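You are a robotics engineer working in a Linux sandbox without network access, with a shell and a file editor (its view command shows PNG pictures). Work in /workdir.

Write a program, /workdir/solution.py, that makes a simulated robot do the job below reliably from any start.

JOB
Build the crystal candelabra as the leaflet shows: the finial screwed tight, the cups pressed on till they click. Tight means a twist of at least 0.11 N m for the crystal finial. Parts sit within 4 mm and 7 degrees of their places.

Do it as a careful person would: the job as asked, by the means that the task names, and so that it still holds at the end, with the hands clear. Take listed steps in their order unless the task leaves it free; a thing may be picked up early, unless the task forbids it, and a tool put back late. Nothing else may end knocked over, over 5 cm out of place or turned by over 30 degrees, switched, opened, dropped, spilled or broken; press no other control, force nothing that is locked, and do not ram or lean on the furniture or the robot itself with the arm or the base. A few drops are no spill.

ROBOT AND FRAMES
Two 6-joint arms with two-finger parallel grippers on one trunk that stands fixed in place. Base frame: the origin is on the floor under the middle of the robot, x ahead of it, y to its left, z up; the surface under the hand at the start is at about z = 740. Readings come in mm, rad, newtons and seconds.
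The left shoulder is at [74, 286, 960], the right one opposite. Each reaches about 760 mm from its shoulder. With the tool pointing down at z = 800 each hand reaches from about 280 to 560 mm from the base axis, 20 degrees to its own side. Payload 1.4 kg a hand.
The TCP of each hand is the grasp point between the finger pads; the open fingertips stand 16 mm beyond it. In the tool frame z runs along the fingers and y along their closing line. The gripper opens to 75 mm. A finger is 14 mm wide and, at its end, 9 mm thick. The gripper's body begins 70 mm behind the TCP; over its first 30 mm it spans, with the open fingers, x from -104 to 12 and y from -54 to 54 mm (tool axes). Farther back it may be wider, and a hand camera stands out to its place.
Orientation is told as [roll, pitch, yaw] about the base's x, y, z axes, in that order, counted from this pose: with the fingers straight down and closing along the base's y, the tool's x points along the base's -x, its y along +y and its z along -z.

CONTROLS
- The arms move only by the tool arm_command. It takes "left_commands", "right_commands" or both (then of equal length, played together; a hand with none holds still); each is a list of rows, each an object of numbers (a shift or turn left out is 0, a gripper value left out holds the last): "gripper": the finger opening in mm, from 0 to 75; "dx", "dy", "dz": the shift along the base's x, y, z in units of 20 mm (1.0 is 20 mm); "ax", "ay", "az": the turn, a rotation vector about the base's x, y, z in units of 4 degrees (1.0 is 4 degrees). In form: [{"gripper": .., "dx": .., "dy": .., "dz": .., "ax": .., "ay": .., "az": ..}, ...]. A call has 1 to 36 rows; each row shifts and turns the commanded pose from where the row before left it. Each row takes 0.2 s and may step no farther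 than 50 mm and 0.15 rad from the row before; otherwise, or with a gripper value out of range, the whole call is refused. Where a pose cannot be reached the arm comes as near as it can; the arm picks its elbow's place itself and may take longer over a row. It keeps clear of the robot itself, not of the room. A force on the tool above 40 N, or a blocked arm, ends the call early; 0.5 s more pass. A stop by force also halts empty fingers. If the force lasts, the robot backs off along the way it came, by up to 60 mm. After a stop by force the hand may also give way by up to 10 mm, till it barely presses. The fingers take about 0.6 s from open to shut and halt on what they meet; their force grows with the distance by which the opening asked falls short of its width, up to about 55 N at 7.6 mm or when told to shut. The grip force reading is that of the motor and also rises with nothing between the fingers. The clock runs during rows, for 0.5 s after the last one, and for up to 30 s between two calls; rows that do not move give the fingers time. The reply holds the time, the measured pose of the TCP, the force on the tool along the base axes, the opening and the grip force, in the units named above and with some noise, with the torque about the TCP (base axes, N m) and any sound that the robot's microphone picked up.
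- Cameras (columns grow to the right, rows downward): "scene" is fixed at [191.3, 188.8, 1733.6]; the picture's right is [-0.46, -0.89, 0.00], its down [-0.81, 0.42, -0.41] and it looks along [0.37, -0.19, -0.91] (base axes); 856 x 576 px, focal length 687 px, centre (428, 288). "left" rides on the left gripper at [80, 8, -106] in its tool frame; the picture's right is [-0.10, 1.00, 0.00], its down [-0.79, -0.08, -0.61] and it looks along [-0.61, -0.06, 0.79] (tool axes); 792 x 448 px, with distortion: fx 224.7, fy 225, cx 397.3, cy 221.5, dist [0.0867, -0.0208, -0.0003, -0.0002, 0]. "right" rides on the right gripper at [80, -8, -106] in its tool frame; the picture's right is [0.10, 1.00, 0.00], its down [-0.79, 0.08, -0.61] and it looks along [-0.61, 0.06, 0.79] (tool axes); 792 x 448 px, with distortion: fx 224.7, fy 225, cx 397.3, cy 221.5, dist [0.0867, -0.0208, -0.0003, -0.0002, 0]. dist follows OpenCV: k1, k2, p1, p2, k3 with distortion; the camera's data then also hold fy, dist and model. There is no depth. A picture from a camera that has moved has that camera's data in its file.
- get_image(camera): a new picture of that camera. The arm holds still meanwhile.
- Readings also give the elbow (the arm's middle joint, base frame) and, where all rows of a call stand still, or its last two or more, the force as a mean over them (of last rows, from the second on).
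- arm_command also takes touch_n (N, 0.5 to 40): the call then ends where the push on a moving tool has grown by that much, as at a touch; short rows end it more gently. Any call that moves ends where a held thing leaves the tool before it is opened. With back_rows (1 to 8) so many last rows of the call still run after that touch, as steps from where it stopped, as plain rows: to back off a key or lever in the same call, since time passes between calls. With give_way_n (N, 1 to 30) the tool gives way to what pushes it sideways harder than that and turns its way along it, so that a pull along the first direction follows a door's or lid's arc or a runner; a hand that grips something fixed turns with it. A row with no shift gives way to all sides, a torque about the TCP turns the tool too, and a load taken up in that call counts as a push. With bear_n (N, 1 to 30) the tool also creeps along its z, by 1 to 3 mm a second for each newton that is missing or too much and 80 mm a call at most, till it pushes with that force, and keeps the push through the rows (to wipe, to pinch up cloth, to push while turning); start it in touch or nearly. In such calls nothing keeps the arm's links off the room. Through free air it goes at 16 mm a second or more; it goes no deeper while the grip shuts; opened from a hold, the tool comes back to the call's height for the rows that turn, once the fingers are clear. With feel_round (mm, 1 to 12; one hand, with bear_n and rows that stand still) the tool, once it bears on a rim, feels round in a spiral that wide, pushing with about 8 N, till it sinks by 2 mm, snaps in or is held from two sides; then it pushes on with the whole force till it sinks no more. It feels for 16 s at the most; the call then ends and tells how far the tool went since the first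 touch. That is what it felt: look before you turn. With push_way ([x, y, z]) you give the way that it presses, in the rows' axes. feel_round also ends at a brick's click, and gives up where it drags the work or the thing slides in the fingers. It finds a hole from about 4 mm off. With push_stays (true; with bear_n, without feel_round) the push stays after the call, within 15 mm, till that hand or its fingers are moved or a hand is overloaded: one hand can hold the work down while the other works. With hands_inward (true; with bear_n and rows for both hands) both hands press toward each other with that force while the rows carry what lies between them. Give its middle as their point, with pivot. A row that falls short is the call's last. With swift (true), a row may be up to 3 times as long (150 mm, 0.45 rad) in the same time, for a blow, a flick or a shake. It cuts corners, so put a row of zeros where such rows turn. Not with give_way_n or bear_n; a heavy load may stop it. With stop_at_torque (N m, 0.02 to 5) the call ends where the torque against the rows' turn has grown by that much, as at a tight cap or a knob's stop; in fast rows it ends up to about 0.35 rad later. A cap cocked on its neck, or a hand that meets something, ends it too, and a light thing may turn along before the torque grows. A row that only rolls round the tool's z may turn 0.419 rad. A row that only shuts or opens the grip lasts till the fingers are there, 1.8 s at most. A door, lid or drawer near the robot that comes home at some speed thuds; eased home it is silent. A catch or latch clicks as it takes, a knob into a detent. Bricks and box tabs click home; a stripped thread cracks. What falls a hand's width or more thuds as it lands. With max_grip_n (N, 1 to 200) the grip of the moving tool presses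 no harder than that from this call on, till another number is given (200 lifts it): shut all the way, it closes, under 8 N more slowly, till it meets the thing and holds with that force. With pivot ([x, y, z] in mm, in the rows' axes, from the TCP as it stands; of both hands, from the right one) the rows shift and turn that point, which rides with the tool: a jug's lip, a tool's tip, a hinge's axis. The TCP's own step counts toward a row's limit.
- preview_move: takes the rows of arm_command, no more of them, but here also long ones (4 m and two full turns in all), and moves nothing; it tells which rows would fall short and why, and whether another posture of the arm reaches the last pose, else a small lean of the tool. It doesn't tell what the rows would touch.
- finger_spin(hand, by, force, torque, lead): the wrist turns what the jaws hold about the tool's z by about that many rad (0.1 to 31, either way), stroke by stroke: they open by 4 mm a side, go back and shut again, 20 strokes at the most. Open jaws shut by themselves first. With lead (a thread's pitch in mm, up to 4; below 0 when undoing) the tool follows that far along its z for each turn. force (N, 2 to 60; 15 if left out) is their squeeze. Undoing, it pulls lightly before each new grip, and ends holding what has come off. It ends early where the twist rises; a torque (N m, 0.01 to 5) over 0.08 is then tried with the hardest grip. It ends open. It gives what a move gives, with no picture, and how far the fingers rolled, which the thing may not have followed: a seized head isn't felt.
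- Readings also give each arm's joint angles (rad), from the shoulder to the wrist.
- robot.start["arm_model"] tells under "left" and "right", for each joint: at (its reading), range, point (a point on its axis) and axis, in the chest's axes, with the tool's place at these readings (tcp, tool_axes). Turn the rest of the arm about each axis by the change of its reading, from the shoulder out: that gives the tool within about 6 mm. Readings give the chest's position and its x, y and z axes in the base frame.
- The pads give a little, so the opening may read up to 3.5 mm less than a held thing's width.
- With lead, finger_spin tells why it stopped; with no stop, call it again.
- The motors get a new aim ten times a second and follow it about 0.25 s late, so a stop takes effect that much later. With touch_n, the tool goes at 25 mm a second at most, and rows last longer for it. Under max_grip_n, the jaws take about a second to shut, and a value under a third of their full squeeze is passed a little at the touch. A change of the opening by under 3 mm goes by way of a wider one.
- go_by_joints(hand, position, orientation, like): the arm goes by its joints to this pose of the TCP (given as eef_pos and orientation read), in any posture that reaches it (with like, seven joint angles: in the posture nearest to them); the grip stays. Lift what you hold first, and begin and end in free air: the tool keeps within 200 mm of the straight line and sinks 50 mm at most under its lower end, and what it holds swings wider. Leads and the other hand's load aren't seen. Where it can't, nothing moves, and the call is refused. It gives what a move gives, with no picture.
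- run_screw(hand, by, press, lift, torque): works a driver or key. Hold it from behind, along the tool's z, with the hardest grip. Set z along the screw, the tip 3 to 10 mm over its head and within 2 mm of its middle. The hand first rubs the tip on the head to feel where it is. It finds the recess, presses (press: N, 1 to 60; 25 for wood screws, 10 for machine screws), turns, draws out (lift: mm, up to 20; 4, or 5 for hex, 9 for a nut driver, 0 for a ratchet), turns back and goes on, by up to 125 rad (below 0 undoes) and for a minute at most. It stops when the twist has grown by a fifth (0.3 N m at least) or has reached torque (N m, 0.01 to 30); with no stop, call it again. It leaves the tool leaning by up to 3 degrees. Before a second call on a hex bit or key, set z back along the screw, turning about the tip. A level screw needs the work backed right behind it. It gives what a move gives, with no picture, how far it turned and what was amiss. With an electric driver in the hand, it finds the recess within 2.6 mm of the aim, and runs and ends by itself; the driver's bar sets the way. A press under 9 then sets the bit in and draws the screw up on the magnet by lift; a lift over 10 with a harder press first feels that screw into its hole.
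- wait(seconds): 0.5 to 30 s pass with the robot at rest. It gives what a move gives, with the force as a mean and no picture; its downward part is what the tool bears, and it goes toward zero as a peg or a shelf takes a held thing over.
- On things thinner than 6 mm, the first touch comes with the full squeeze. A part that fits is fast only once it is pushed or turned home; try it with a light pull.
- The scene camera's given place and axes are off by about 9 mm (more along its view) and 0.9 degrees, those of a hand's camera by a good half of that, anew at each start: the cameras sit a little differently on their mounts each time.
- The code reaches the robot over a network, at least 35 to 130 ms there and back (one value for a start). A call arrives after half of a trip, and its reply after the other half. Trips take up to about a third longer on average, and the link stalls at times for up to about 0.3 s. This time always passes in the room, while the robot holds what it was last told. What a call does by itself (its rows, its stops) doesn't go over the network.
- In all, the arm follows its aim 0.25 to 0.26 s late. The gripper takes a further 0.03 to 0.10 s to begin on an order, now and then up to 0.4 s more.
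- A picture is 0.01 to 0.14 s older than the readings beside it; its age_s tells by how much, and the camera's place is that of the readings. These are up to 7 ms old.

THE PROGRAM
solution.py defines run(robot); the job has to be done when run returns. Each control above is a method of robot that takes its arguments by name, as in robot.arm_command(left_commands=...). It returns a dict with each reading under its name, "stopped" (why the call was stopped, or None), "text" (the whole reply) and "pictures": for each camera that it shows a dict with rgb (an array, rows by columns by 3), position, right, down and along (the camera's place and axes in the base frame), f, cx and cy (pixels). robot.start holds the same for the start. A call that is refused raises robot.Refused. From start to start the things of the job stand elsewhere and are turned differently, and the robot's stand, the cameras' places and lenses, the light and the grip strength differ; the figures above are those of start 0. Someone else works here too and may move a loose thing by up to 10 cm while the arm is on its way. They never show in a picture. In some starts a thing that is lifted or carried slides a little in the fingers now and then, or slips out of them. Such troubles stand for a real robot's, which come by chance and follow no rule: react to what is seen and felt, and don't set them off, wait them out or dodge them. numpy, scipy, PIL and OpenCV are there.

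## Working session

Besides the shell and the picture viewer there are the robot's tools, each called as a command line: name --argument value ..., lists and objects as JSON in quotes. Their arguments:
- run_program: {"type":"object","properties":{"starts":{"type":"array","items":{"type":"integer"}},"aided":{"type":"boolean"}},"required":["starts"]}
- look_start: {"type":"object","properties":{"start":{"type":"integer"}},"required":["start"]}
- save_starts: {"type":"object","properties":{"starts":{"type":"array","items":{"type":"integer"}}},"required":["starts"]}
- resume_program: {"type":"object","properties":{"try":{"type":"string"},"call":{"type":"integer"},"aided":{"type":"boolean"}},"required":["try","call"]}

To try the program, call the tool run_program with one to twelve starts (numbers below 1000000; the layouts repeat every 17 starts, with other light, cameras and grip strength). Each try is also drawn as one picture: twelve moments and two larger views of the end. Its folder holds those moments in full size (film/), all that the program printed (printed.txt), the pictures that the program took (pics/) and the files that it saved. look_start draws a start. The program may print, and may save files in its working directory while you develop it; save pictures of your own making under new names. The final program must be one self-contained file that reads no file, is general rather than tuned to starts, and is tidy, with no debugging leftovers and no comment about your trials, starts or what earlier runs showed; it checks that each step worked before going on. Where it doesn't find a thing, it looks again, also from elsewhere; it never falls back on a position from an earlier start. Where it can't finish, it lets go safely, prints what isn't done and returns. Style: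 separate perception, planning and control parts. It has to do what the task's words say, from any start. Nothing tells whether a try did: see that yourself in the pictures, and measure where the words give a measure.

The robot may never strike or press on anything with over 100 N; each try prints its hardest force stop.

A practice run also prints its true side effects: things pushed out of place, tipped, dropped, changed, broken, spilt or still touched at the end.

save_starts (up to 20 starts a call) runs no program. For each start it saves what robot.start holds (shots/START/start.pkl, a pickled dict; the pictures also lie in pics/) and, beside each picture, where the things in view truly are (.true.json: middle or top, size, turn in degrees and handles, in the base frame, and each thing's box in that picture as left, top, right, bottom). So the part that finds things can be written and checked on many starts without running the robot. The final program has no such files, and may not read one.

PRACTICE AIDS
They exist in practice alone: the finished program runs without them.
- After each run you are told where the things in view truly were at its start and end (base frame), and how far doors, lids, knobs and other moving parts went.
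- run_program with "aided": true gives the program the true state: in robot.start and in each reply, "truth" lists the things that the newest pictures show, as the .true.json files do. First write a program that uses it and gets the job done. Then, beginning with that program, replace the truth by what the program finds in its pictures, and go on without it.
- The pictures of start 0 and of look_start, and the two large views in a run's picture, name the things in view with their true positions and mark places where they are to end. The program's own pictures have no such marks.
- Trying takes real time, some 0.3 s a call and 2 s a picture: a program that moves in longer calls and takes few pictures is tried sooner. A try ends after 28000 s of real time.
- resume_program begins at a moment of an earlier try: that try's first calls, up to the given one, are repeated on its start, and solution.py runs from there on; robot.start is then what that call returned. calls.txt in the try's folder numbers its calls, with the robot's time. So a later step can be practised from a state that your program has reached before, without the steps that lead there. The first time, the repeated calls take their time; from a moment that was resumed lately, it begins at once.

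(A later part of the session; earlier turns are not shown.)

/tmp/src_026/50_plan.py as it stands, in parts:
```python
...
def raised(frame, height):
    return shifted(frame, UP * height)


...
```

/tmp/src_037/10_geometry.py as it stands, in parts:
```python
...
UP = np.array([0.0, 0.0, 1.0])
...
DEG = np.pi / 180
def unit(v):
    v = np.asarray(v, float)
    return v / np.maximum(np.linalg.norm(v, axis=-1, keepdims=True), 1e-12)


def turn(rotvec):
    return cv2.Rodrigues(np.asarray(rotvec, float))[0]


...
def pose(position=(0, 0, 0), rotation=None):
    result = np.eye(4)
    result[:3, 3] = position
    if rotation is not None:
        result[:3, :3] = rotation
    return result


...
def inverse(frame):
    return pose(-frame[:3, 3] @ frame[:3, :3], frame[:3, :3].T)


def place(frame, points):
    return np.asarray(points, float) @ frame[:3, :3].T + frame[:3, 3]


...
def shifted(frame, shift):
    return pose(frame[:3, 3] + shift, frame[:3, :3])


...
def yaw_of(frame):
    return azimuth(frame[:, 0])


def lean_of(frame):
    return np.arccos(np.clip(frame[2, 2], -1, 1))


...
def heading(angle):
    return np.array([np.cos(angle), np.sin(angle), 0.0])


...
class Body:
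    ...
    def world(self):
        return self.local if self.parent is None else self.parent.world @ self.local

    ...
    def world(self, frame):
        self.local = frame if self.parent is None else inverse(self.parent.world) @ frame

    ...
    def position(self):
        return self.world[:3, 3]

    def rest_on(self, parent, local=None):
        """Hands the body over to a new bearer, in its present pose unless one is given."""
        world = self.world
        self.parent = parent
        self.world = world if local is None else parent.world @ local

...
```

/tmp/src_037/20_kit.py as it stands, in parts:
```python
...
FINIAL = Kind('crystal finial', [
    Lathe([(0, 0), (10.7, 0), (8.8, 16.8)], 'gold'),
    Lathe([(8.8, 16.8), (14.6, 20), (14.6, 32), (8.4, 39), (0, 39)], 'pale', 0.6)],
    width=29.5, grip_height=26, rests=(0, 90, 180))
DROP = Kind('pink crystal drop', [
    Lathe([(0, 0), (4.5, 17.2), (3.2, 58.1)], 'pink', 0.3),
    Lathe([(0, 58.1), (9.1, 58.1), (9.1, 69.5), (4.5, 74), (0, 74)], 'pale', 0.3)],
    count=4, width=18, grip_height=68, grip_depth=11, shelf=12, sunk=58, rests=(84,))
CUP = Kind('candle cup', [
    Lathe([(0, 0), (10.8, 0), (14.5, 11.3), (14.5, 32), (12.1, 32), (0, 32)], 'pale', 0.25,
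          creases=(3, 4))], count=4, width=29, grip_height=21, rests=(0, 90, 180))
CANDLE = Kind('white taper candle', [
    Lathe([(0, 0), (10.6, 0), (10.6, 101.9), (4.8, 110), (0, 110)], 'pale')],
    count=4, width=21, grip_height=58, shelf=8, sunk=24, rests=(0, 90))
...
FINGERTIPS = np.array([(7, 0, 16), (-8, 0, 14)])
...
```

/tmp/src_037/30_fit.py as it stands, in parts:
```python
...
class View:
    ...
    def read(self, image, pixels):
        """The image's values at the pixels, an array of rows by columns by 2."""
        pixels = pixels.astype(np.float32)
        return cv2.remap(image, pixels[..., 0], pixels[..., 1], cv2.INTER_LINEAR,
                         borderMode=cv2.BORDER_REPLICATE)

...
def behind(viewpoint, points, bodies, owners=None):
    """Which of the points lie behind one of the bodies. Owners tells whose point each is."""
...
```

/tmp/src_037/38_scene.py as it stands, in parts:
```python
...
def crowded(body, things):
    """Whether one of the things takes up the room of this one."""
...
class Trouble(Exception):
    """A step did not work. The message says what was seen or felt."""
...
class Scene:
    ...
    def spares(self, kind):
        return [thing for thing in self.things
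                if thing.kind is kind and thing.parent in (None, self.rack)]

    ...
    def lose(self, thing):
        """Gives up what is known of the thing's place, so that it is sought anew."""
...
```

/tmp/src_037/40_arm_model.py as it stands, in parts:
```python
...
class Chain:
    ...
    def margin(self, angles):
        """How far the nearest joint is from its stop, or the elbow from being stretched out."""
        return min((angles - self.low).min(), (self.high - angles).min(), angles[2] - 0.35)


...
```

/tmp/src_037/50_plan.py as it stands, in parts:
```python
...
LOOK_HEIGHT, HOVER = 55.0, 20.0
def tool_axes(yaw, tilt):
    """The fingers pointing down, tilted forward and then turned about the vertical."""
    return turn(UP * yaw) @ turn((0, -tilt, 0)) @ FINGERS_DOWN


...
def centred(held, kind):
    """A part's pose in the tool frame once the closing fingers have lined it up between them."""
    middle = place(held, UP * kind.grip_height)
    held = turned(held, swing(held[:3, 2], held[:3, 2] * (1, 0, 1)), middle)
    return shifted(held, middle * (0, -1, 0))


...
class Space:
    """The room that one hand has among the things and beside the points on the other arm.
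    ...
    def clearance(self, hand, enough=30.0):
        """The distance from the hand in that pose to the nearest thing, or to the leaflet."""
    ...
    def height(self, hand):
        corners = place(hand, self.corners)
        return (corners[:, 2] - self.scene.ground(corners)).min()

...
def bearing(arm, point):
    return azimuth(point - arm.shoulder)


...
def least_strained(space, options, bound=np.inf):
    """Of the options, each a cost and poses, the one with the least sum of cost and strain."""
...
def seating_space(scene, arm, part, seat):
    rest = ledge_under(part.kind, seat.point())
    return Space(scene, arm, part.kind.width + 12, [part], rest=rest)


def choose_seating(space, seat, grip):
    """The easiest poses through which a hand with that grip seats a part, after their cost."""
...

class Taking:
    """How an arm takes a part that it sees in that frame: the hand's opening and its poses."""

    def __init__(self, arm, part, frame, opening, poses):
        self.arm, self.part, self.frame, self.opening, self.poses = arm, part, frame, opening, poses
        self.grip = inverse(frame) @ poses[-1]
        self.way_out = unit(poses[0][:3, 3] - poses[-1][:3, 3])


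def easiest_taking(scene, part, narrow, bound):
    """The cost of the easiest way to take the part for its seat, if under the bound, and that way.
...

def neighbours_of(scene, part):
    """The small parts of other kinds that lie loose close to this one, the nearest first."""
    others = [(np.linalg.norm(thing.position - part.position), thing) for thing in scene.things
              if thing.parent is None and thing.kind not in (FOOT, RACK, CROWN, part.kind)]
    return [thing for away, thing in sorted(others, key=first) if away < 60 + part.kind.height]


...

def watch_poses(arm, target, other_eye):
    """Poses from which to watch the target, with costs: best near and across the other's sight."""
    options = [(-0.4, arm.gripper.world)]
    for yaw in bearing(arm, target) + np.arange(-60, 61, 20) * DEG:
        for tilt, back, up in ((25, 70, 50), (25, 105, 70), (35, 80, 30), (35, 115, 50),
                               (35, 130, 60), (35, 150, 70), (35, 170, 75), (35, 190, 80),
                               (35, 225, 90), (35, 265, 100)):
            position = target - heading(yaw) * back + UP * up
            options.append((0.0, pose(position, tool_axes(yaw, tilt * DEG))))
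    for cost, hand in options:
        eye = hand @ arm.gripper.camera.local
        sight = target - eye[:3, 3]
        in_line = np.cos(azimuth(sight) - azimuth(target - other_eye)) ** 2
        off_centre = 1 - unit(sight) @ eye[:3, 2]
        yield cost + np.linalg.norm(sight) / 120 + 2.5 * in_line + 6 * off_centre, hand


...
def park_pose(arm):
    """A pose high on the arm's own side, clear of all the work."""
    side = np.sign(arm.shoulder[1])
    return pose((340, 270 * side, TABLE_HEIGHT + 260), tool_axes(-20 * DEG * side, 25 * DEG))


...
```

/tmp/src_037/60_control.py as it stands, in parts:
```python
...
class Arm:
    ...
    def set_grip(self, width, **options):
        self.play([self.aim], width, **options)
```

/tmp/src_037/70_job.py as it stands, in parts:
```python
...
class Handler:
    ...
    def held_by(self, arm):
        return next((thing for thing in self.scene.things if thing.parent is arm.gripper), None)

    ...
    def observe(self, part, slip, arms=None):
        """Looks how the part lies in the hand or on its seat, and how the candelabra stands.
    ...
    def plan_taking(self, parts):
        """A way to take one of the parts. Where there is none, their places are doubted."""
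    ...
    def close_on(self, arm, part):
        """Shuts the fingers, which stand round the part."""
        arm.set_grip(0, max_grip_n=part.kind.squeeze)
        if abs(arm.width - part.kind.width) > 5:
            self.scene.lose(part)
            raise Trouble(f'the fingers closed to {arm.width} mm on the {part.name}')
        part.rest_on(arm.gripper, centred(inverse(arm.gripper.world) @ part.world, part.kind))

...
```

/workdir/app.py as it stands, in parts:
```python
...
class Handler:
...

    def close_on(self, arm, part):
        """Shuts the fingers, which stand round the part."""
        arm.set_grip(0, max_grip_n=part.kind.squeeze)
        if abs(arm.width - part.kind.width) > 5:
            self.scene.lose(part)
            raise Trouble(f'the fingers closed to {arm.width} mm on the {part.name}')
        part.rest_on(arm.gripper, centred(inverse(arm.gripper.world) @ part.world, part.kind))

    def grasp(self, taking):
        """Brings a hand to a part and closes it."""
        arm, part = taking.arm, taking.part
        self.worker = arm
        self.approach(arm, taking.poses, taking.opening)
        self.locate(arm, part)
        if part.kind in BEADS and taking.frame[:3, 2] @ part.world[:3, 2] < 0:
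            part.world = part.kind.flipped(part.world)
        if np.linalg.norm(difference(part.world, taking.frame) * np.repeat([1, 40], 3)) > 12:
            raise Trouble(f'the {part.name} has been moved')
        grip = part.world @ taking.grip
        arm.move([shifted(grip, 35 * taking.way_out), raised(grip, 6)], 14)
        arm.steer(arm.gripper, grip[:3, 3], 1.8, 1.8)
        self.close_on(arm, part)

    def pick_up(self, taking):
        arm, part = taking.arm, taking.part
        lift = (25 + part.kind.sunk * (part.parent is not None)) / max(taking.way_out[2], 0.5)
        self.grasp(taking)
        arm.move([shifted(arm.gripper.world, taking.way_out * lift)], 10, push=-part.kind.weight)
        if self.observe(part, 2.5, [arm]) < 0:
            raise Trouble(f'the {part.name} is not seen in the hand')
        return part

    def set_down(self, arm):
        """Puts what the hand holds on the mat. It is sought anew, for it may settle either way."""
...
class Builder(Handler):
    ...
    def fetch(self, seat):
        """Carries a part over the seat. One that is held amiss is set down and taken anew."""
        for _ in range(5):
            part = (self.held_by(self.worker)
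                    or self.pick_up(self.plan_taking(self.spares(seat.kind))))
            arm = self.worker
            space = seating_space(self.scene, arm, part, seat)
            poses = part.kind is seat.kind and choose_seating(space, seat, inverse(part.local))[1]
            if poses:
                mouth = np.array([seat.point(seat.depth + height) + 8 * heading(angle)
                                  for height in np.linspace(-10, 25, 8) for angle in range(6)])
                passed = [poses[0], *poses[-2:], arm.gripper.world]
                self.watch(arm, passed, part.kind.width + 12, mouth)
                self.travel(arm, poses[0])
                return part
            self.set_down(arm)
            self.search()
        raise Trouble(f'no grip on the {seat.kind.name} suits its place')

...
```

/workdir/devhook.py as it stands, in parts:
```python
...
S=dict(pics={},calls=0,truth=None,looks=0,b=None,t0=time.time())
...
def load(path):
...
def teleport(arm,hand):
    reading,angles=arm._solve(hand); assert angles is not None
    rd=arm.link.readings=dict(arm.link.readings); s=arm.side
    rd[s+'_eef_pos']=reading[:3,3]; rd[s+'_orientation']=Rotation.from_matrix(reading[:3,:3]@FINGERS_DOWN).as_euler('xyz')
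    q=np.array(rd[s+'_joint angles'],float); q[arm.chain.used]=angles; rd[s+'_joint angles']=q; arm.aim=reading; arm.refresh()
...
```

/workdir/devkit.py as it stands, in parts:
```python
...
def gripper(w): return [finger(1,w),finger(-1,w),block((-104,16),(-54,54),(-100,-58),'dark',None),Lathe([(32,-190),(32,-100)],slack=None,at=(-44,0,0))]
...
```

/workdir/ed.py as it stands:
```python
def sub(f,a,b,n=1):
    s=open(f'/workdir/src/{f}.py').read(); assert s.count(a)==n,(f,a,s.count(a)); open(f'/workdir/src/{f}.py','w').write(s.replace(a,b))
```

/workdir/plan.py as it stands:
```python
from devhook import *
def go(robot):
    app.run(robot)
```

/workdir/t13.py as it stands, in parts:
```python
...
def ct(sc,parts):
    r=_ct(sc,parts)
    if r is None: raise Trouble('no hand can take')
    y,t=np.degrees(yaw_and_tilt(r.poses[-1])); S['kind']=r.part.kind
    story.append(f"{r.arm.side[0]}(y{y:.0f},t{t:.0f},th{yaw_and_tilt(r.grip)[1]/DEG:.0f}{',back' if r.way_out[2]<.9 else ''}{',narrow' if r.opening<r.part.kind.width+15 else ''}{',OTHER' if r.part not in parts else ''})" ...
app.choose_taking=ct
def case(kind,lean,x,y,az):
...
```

View /workdir/tmp/a.png

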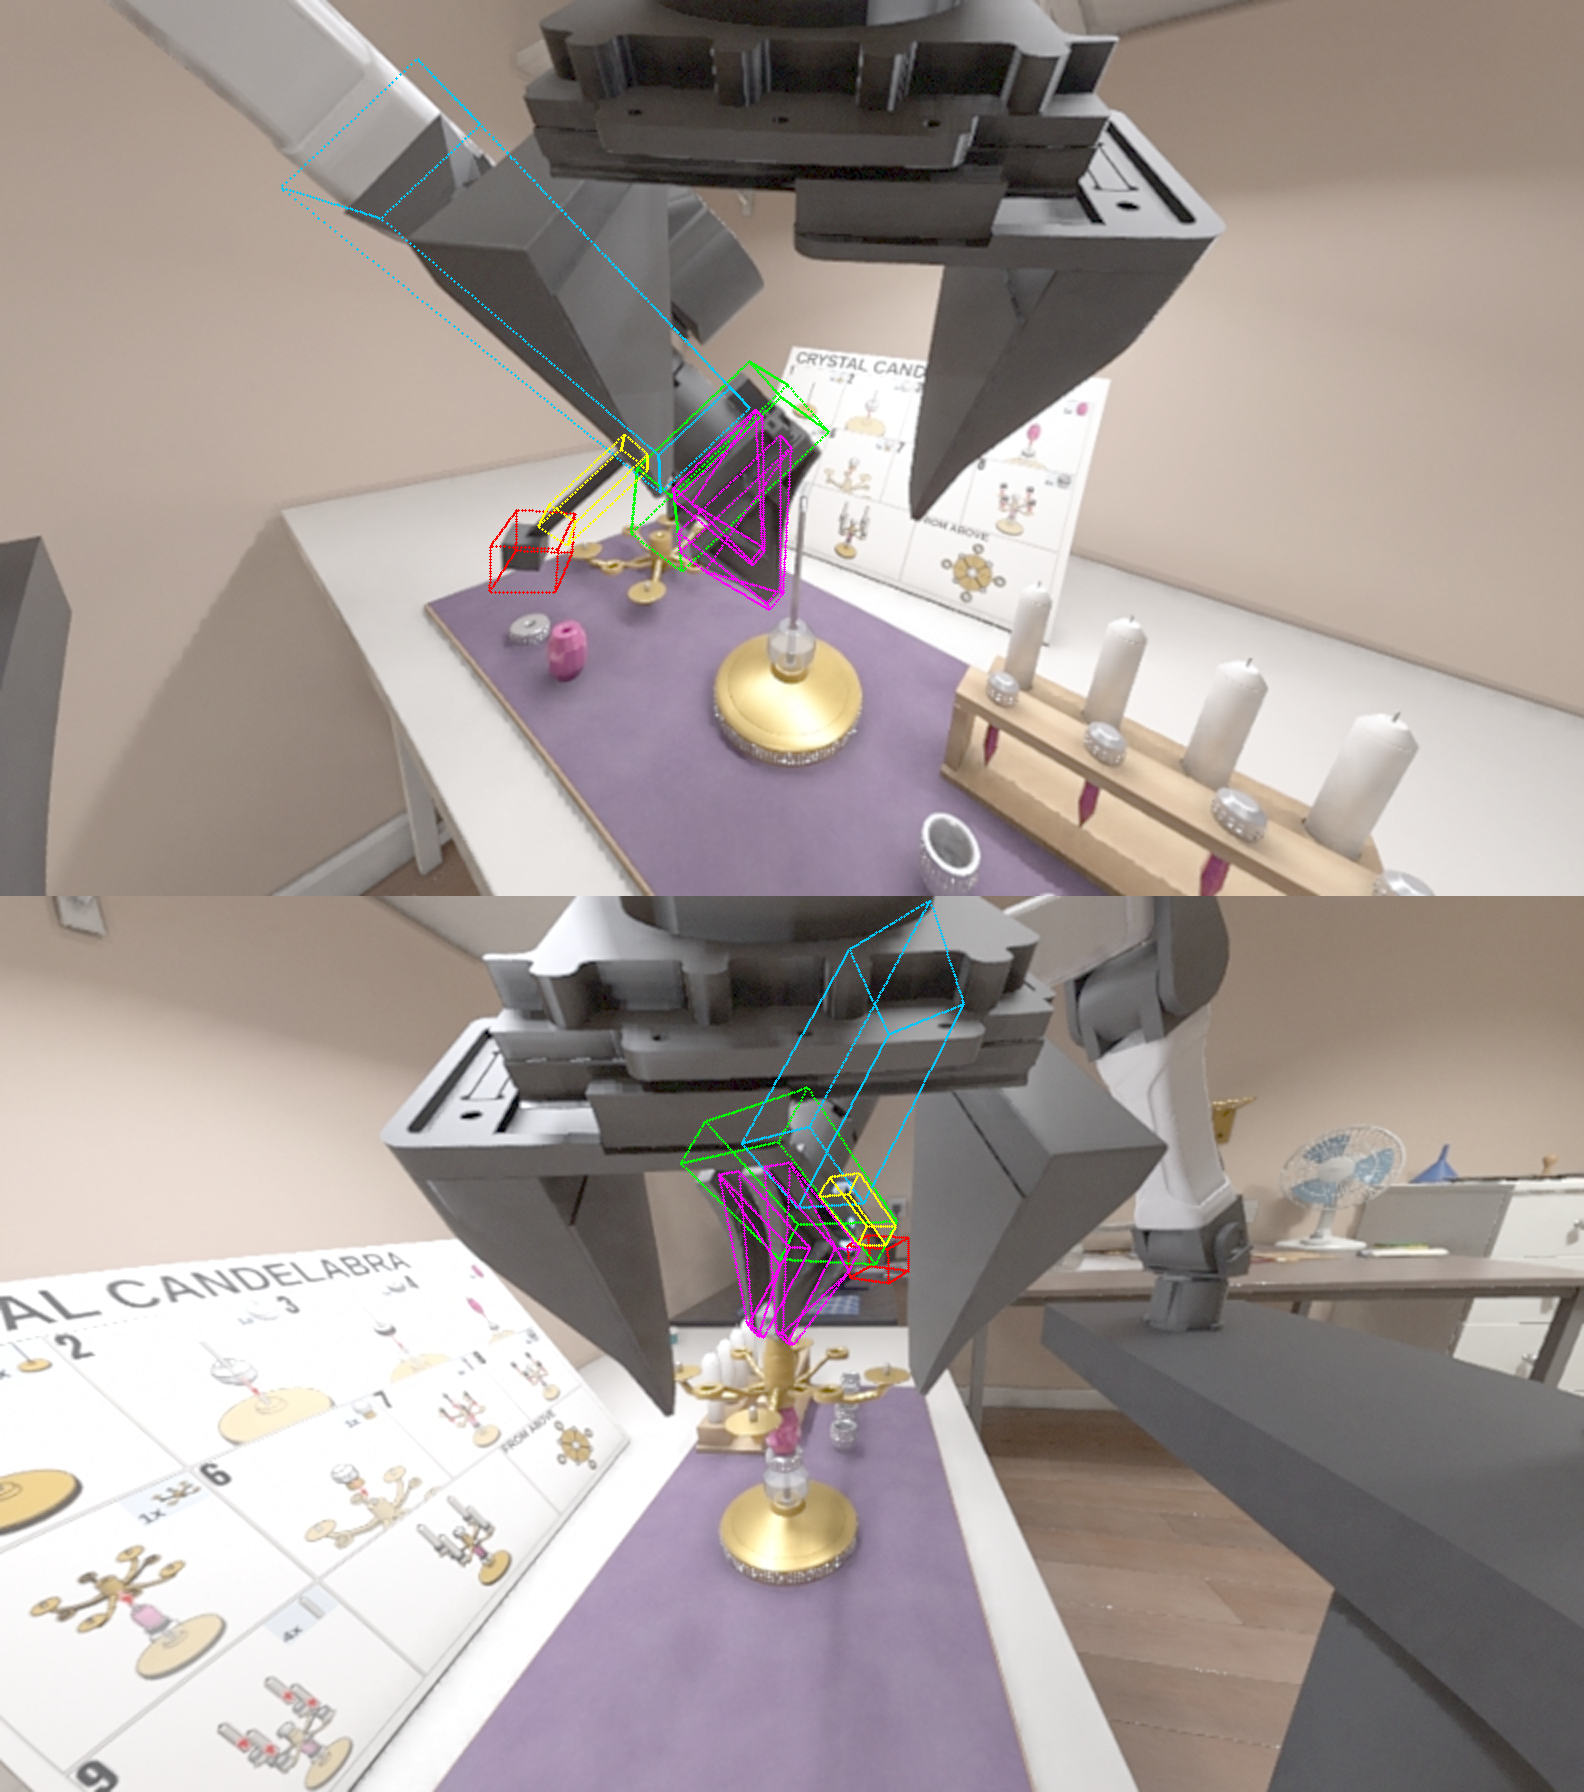

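```bash
cd /workdir; export OMP_NUM_THREADS=1 OPENBLAS_NUM_THREADS=1; cat > t23.py <<'E'
# which postures reach a part under the crown
from devhook import *
import devhook; devhook.say=devhook.log=lambda *a:None
b=S['b']=load('runs/036_start200/state_518_cup.pkl'); sc=b.scene
for arm in b.arms: teleport(arm,park_pose(arm))
p=sc.spares(CUP)[0]; F=sc.foot.position.copy(); print(F,yaw_of(sc.crown.world)/DEG)
def ok(sp,hand):
    back=-unit(hand[:3,2]*(1,1,0))
    for h in (hand,shifted(hand,back*30+UP*5),shifted(hand,back*60+UP*15)):
        if sp.height(h)<0 or sp.clearance(h,5)<3: return False
    return sp.arm.margin(hand)>.05 and sp.arm.margin(h)>.05
def least(x,y):
    p.world=pose(F+(x,y,0))
    if crowded(p,[t for t in sc.things if t is not p]) or np.hypot(x,y)<76: return ' '
    sps=[Space(sc,a,CUP.width+11,[p]) for a in b.arms]
    for label,phi,depth,gh in (('.',0,4,21),('t',0,11,26),('1',15,11,24),('3',30,11,24),('4',45,11,24),('6',60,11,24)):
        for sp in sps:
            for yaw in bearing(sp.arm,p.position)+np.arange(-100,101,10)*DEG:
                if np.cos(yaw-np.arctan2(-y,-x))<-.2: continue
                for tilt in np.array([55,50,45,40,60,30,20])*DEG:
                    for s in {phi,-phi}:
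                        ax=turn(heading(yaw)*s*DEG)@tool_axes(yaw,tilt)
                        if ok(sp,pose(p.position+UP*gh-ax[:,2]*depth,ax)): return label
    return 'X'
for x in range(120,-121,-12):
    print('%4d '%x,' '.join(least(x,y) for y in range(132,-133,-12)),flush=True)
E
time python3 t23.py
```

```text
[497.2  -7.3 745.5] -91.79250435488606
 120  . . . . . . . . . t X X X X X X X X X X X    
 108  . . . . . . . 1 1 1 X X X X X X X X X X X    
  96  . . . . . . . 1 1 X X X X X X X X X X X X    
  84  . . . . . . . 1 1 X X X X X X X X X X X X   X
  72  . . . . 1 1 1 3 3           X X X X X X X   X
  60  . . . 1 1 1 1 3               X X X X X X    
  48  . . . 1 1 1 1                   X X X X X    
  36  . . . 3 3 3                       X X X X    
  24  . . . 3 3                           X X X    
  12  . . . 3 X                           X 3 3 3 1
   0  . . . 3 X                           X 3 3 t .
 -12  . . . 1 3                           3 3 . . .
 -24  . . . . t                           1 . . . .
 -36  . . . . . .                       t . . . . .
 -48  . . . . . . t                   t . . . . . .
 -60  . . . . . . . t               t . . . . . . .
 -72  . . . . . . . . t           t . . . . . . . .
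 -84  . . . . . . . . . t 3 3 t t . . . . . . . . .
 -96  . . . . . . . . . . t t t . . . . . . . . . .
-108  . . . . . . . . . . . . . . . . . . . . . . .
-120  . . . . . . . . . . . . . . . . . . . . . . .
real	3m0.522s
user	2m57.040s
sys	0m0.175s
```

```bash
cd /workdir; cat runs/037_start5009/printed.txt | head -30; sed -n '575,670p' runs/037_start5009/calls.txt | cut -c1-110 | awk '{printf "%s | ", $0} NR%3==0{print ""}'; ls runs/037_start5009/pics | grep png | tail -60 | tr '\n' ' '
```

```text
A step did not work: the candle cup is not seen where it was.
A step did not work: no hand can take the candle cup.
A step did not work: no hand can take the candle cup.
A step did not work: no hand can take the candle cup.
A step did not work: the left hand stopped: left hand out of reach, approached as far as the arm can: row 9 (row 9: the arm would meet the other arm; short by 4.0 mm and 0.0 rad).
A step did not work: the candle cup is not seen where it was.
A step did not work: no hand can take the candle cup.
A step did not work: no hand can take the candle cup.
A step did not work: no hand can take the candle cup.
A step did not work: the candle cup is not seen where it was.
Stopping: too many steps did not work.
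Not done: candle cup, white taper candle, white taper candle, white taper candle, white taper candle.
575 1116.1 s get_image | 576 1118.5 s wait | 577 1120.3 s arm_command | 
578 1124.9 s arm_command | 579 1124.9 s get_image | 580 1127.9 s arm_command | 
581 1127.9 s get_image | 582 1130.8 s arm_command | 583 1130.9 s get_image | 
584 1133.8 s arm_command | 585 1133.8 s get_image | 586 1163.6 s arm_command | 
587 1163.7 s get_image | 588 1166.5 s arm_command | 589 1169.2 s arm_command | 
590 1169.2 s get_image | 591 1172.5 s arm_command | 592 1172.5 s get_image | 
593 1175.4 s arm_command | 594 1175.4 s get_image | 595 1179.1 s arm_command | 
596 1179.1 s get_image | 597 1182.5 s arm_command | 598 1182.6 s get_image | 
599 1213.7 s wait | 600 1214.6 s arm_command | 601 1217.6 s arm_command | 
602 1217.6 s get_image | 603 1220.3 s arm_command | 604 1220.3 s get_image | 
605 1224.2 s arm_command | 606 1224.2 s get_image | 607 1227.9 s arm_command | 
608 1227.9 s get_image | 609 1230.6 s arm_command | 610 1230.7 s get_image | 
611 1234.4 s arm_command | 612 1234.4 s get_image | 613 1265.5 s wait | 
614 1266.5 s arm_command | 615 1268.8 s arm_command | 616 1268.8 s get_image | 
617 1271.6 s arm_command | 618 1271.7 s get_image | 619 1275.1 s arm_command | 
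620 1275.1 s get_image | 621 1278.0 s arm_command | 622 1278.1 s get_image | 
623 1305.5 s arm_command | 624 1305.5 s get_image | 625 1308.4 s arm_command | 
626 1311.0 s arm_command | 627 1311.1 s get_image | 628 1314.2 s arm_command | 
629 1314.3 s get_image | 630 1317.2 s arm_command | 631 1317.2 s get_image | 
632 1320.8 s arm_command | 633 1320.8 s get_image | 634 1324.0 s arm_command | 
635 1324.0 s get_image | 636 1355.1 s wait | 637 1356.0 s arm_command | 
638 1358.8 s arm_command | 639 1358.8 s get_image | 640 1361.5 s arm_command | 
641 1361.5 s get_image | 642 1365.3 s arm_command | 643 1365.4 s get_image | 
644 1369.0 s arm_command | 645 1369.0 s get_image | 646 1371.7 s arm_command | 
647 1371.7 s get_image | 648 1375.4 s arm_command | 649 1375.4 s get_image | 
650 1407.6 s arm_command | 651 1407.6 s get_image | 652 1410.4 s arm_command | 
653 1410.5 s get_image | 654 1413.6 s arm_command | 655 1413.7 s get_image | 
656 1416.4 s arm_command | 657 1416.5 s get_image | 658 1444.3 s arm_command | 
659 1444.4 s get_image | 660 1446.4 s wait | 661 1450.7 s arm_command | 
662 1452.7 s arm_command | 571_left.png 573_left.png 575_right.png 577_right.png 579_right.png 584_left.png 586_left.png 588_right.png 590_right.png 594_left.png 600_left.png 603_left.png 605_left.png 607_right.png 609_right.png 611_right.png 614_left.png 616_left.png 618_left.png 620_right.png 622_right.png 624_right.png 627_left.png 632_left.png 634_left.png 636_right.png 638_right.png 640_left.png 643_left.png 645_left.png 647_right.png 650_right.png 652_right.png 656_left.png 658_left.png 660_left.png 662_right.png 664_right.png 666_right.png 671_left.png 673_left.png 675_right.png 677_right.png 679_left.png 682_left.png 684_left.png 686_right.png 688_right.png 690_right.png 695_left.png 697_left.png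 699_left.png 701_right.png 703_right.png 705_right.png 707_left.png 709_left.png 711_right.png 713_right.png 716_left.png 
```

```bash
cd /workdir; export OMP_NUM_THREADS=1; python3 - <<'E'
import cv2,numpy as np
ims=[cv2.imread(f'runs/037_start5009/pics/{n}.png')[::-1,::-1] for n in ('640_left','679_left','707_left','716_left','713_right','664_right')]
cv2.imwrite('tmp/a.png',np.vstack([np.hstack(ims[i:i+2]) for i in (0,2,4)]))
E
```

```text
(no output)
```

View /workdir/tmp/a.png

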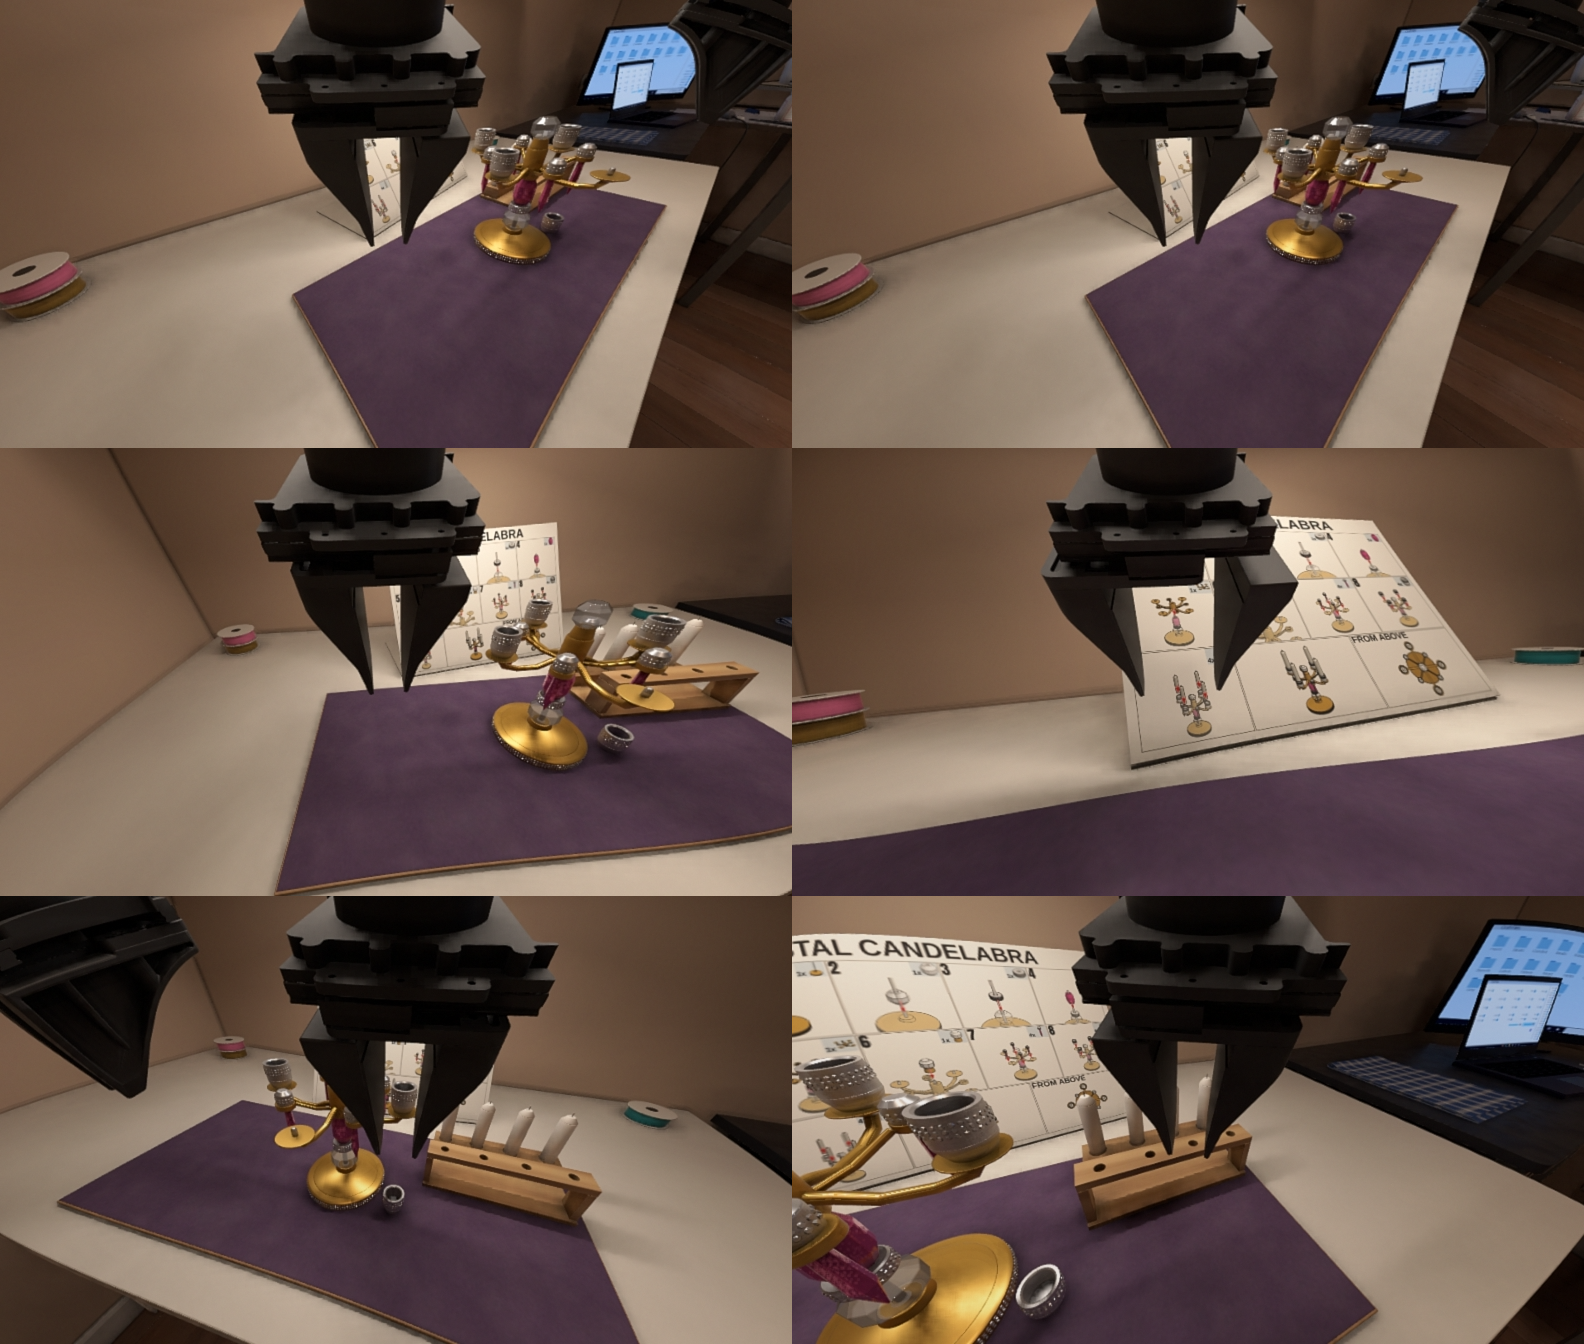

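```bash
cd /workdir; export OMP_NUM_THREADS=1 OPENBLAS_NUM_THREADS=1; cat ed.py; python3 - <<'E'
from ed import sub
sub('50_plan','''class Taking:
    """How an arm takes a part that it sees in that frame: the hand's opening and its poses."""

    def __init__(self, arm, part, frame, opening, poses):
        self.arm, self.part, self.frame, self.opening, self.poses = arm, part, frame, opening, poses
''','''def nips(arm, part, opening):
    """Ways to nip a loose part with the fingertips, if need be askew or near an end.

    Each is a cost and the hand's poses. The hand comes along its fingers, or from behind.
    """
    kind, floor, options = part.kind, part.kind.lowest(part.world), []
    for share, off, tilt, lean in itertools.product(
            (0.5, 0.8, 0.2), np.arange(-100, 101, 10) * DEG,
            np.array([55, 50, 45, 35, 20, 0, -25]) * DEG, np.arange(-45, 46, 15) * DEG):
        point = place(part.world, UP * share * kind.height)
        yaw = bearing(arm, point) + off
        axes = turn(heading(yaw) * lean) @ tool_axes(yaw, tilt)
        hand = pose(point - 11 * axes[:, 2], axes)
        lowest = place(hand, FINGERTIPS)[:, 2].min() - (opening / 2 + 7) * abs(axes[2, 1])
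        if lowest > floor - 4:
            hand = raised(hand, max(0, floor + 1.5 - lowest))
            skew = np.arcsin(np.clip(axes[:, 1] @ part.world[:3, 2], -1, 1))
            cost = 4 * lean ** 2 + 2 * np.sin(2 * skew) ** 2 + 0.5 * off ** 2 + abs(share - 0.5)
            options += [(cost, [shifted(hand, way * LOOK_HEIGHT), shifted(hand, way * 25), hand])
                        for way in (-axes[:, 2], unit(0.35 * UP - heading(yaw)))]
    return options


class Taking:
    """How an arm takes a part that it sees in that frame: the hand's opening and its poses.

    A rough one is only good for drawing the part into the open.
    """

    def __init__(self, arm, part, frame, opening, poses, rough=False):
        self.arm, self.part, self.frame, self.opening, self.poses = arm, part, frame, opening, poses
        self.rough = rough
''')
s=open('src/50_plan.py').read()
i=s.index('def neighbours_of'); j=s.index('def watch_poses')
s=s[:i]+'''def easiest_nip(scene, parts):
    """The easiest rough taking of one of the parts, or None."""
    best = (np.inf, None)
    for part, arm, spare in itertools.product(parts, scene.arms, (24, 11)):
        opening = part.kind.width + spare
        cost, poses = least_strained(Space(scene, arm, opening), nips(arm, part, opening), best[0])
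        if poses:
            best = (cost, Taking(arm, part, part.world, opening, poses, rough=True))
    return best[1]


def choose_taking(scene, parts):
    """How to take one of the parts, upright and near ones first, or else to nip a loose one."""
    parts = sorted(parts, key=lambda part: np.hypot(*part.position[:2]) + 1e3 * lean_of(part.world))
    for narrow in (False, True):
        best = (np.inf, None)
        for rank, part in enumerate(parts):
            cost, taking = easiest_taking(scene, part, narrow, best[0] - 2 * rank)
            if taking:
                best = (cost + 2 * rank, taking)
        if best[1]:
            return best[1]
    return easiest_nip(scene, [part for part in parts if part.parent is None])


'''+s[j:]
open('src/50_plan.py','w').write(s)
sub('70_job','''    def close_on(self, arm, part):
        """Shuts the fingers, which stand round the part."""
        arm.set_grip(0, max_grip_n=part.kind.squeeze)
        if abs(arm.width - part.kind.width) > 5:
            self.scene.lose(part)
            raise Trouble(f'the fingers closed to {arm.width} mm on the {part.name}')
        part.rest_on(arm.gripper, centred(inverse(arm.gripper.world) @ part.world, part.kind))
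''','''    def close_on(self, arm, part, rough=False):
        """Shuts the fingers, which stand round the part. In a rough hold any width will do."""
        arm.set_grip(0, max_grip_n=part.kind.squeeze)
        if arm.width < 3 or not (rough or abs(arm.width - part.kind.width) < 5):
            self.scene.lose(part)
            raise Trouble(f'the fingers closed to {arm.width} mm on the {part.name}')
        held = inverse(arm.gripper.world) @ part.world
        part.rest_on(arm.gripper, held if rough else centred(held, part.kind))
''')
sub('70_job','''        self.close_on(arm, part)

    def pick_up(self, taking):
        arm, part = taking.arm, taking.part
''','''        self.close_on(arm, part, taking.rough)

    def pick_up(self, taking):
        """Lifts a part. One that could only be nipped is set down again in the open."""
        arm, part = taking.arm, taking.part
''')
sub('70_job','''        if self.observe(part, 2.5, [arm]) < 0:
            raise Trouble(f'the {part.name} is not seen in the hand')
        return part

    def set_down''','''        if taking.rough:
            self.set_down(arm)
        elif self.observe(part, 2.5, [arm]) < 0:
            raise Trouble(f'the {part.name} is not seen in the hand')

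    def set_down''')
sub('70_job','''            part = (self.held_by(self.worker)
                    or self.pick_up(self.plan_taking(self.spares(seat.kind))))
            arm = self.worker
            space = seating_space(self.scene, arm, part, seat)
            poses = part.kind is seat.kind and choose_seating(space, seat, inverse(part.local))[1]
            if poses:
''','''            if not self.held_by(self.worker):
                self.pick_up(self.plan_taking(self.spares(seat.kind)))
            arm, part, poses = self.worker, self.held_by(self.worker), None
            if part and part.kind is seat.kind:
                space = seating_space(self.scene, arm, part, seat)
                poses = choose_seating(space, seat, inverse(part.local))[1]
            if poses:
''')
E
python3 build.py dev
sed -i "s/{',OTHER' if r.part not in parts else ''}/{',NIP%.0f'%(np.arcsin(r.poses[-1][2,1])\/DEG) if r.rough else ''}/" t13.py
cat > t24.py <<'E'
from t13 import *
import t13
def near(kind,lean,x,y,az):
    return case(kind,lean,x,y,az)
if __name__=='__main__':
    rng=np.random.default_rng(int(sys.argv[1])); n=0; res=[]
    print(case(CUP,0,464,-93,0))
    for kind in (CUP,DROP,CANDLE,CUP,FINIAL)*int(sys.argv[2]):
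        while 1:
            r=rng.uniform(72,125); a=rng.uniform(-np.pi,np.pi) if rng.uniform()<.3 else rng.uniform(-np.pi,-1.2)
            x,y=int(497+r*np.cos(a)),int(-6+r*np.sin(a))
            r=case(kind,round(rng.choice(kind.rests)/DEG),x,y,int(rng.integers(-180,180)))
            if r: res.append(r); break
    print(res.count('OK  '),len(res))
E
(timeout 560 python3 t24.py 1 4 > tmp/o1.txt 2>&1 &) ; timeout 560 python3 t24.py 2 4 > tmp/o2.txt 2>&1; sleep 10; cat tmp/o1.txt tmp/o2.txt
```

```text
def sub(f,a,b,n=1):
    s=open(f'/workdir/src/{f}.py').read(); assert s.count(a)==n,(f,a,s.count(a)); open(f'/workdir/src/{f}.py','w').write(s.replace(a,b))
OK   cup 0 (464, -93) az 0 cpu4 r(y39,t50,th50,back)
OK  
OK   cup 180 (401, -33) az 161 cpu5 r(y38,t50,th-130) rest90@386,-303,az80 r(y80,t-30,th60)
FAIL drop 84 (500, -94) az -88 cpu13 no hand can take
OK   candle 0 (494, 95) az 121 cpu62 l(y75,t-25,th-25,back,NIP-15) rest0@390,297,az-20 l(y-0,t50,th50)
OK   cup 90 (422, -55) az -136 cpu2 r(y44,t50,th-40) rest0@386,-303,az-110 r(y-0,t30,th30)
OK   finial 90 (423, -36) az 0 cpu31 r(y27,t55,th145,back,NIP0) rest90@386,-263,az-21 r(y-21,t-0,th90)
FAIL cup 0 (608, -16) az -138 cpu40 no hand can take
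OK   drop 84 (435, -112) az 173 cpu4 r(y-7,t44,th-40) rest84@387,-103,az141 r(y141,t-34,th50)
FAIL candle 0 (411, 10) az 5 cpu6 r(y125,t-30,th-30) the right hand has no clear way
FAIL cup 90 (492, -83) az 40 cpu32 no hand can take
FAIL finial 180 (615, 15) az -15 cpu38 l(y-47,t55,th-125,back,NIP-30) the left hand has no clear way
FAIL cup 0 (503, -81) az 33 cpu45 l(y-61,t20,th20,back,NIP45) the left hand has no clear way
OK   drop 84 (449, -77) az 62 cpu19 r(y40,t45,th129,back,NIP0) rest84@386,-223,az35 r(y35,t46,th130) rest84@386,-223,az13 r(y13,t-4,th80)
FAIL candle 90 (449, 95) az -156 cpu27 r(y37,t20,th-67,NIP-15) the right hand has no clear way
OK   cup 180 (460, 101) az -52 cpu5 l(y70,t-30,th150) rest90@390,297,az-0 l(y-0,t-10,th80)
OK   finial 0 (504, -81) az 122 cpu43 l(y-31,t55,th55,back,NIP45) rest90@390,297,az80 l(y80,t-30,th60)
OK   cup 180 (400, -10) az 121 cpu5 r(y40,t50,th-130,back) rest90@386,-303,az80 r(y80,t-30,th60)
OK   drop 84 (402, -63) az 52 cpu4 r(y52,t46,th130,back) rest84@386,-223,az13 r(y13,t-4,th80)
OK   cup 0 (464, -93) az 0 cpu4 r(y39,t50,th50,back)
OK  
OK   cup 90 (463, 72) az -147 cpu27 l(y-59,t55,th65,back,NIP15) rest90@390,297,az-75 l(y-75,t-20,th70)
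OK   drop 84 (400, -43) az 136 cpu4 l(y-44,t54,th-30,back) rest84@390,297,az110 l(y110,t-34,th50)
OK   candle 0 (457, -82) az -87 cpu4 r(y41,t55,th55)
OK   cup 0 (432, -75) az -101 cpu3 r(y43,t50,th50)
OK   finial 90 (407, -90) az -166 cpu3 r(y14,t50,th-40) rest0@386,-303,az110 r(y-0,t40,th40)
OK   cup 0 (511, -95) az 135 cpu44 r(y-6,t45,th45,back,NIP30) rest0@386,-303,az130 r(y-0,t30,th30)
OK   drop 84 (442, -76) az 99 cpu16 r(y-70,t0,th-87,narrow,NIP15) rest84@386,-223,az81 r(y81,t-4,th80)
OK   candle 90 (410, -72) az -108 cpu4 r(y72,t50,th-40) rest90@386,-303,az110 r(y110,t-35,th55)
OK   cup 90 (506, -124) az 51 cpu32 r(y31,t50,th135,back,NIP-15) rest90@386,-303,az19 r(y19,t-0,th90)
FAIL finial 90 (458, -91) az 130 cpu25 l(y-34,t55,th-39,back,NIP15) the left hand has no clear way
OK   cup 0 (461, -94) az 118 cpu3 r(y39,t50,th50)
OK   drop 84 (419, -66) az 96 cpu13 r(y83,t50,th134,back,NIP0) rest84@386,-223,az26 r(y26,t6,th90)
OK   candle 90 (415, -26) az 7 cpu13 r(y10,t55,th145,back,NIP0) rest90@386,-223,az50 r(y50,t-10,th80)
OK   cup 180 (501, -102) az -21 cpu50 r(y-16,t45,th-135,back,NIP30) rest180@386,-303,az-50 r(y-48,t-30,th150) rest90@386,-303,az-0 r(y-0,t-10,th80)
OK   finial 90 (486, -129) az 102 cpu26 r(y22,t50,th140,back,NIP0) rest90@386,-263,az87 r(y87,t-10,th80)
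OK   cup 90 (462, -80) az 103 cpu21 r(y29,t55,th145,back,NIP0) rest90@386,-303,az74 r(y74,t-30,th60)
OK   drop 84 (458, 61) az 37 cpu17 l(y62,t-25,th65,back,narrow,NIP-15) rest84@390,297,az-26 l(y-26,t-14,th70)
OK   candle 90 (451, -68) az 43 cpu22 r(y40,t45,th135,back,NIP0) rest90@386,-223,az57 r(y57,t-10,th80)
OK   cup 0 (485, -104) az 26 cpu30 r(y35,t55,th55,back,NIP0) rest0@386,-303,az40 r(y-0,t30,th30)
FAIL finial 90 (528, -105) az -99 cpu31 no hand can take
18 20
```

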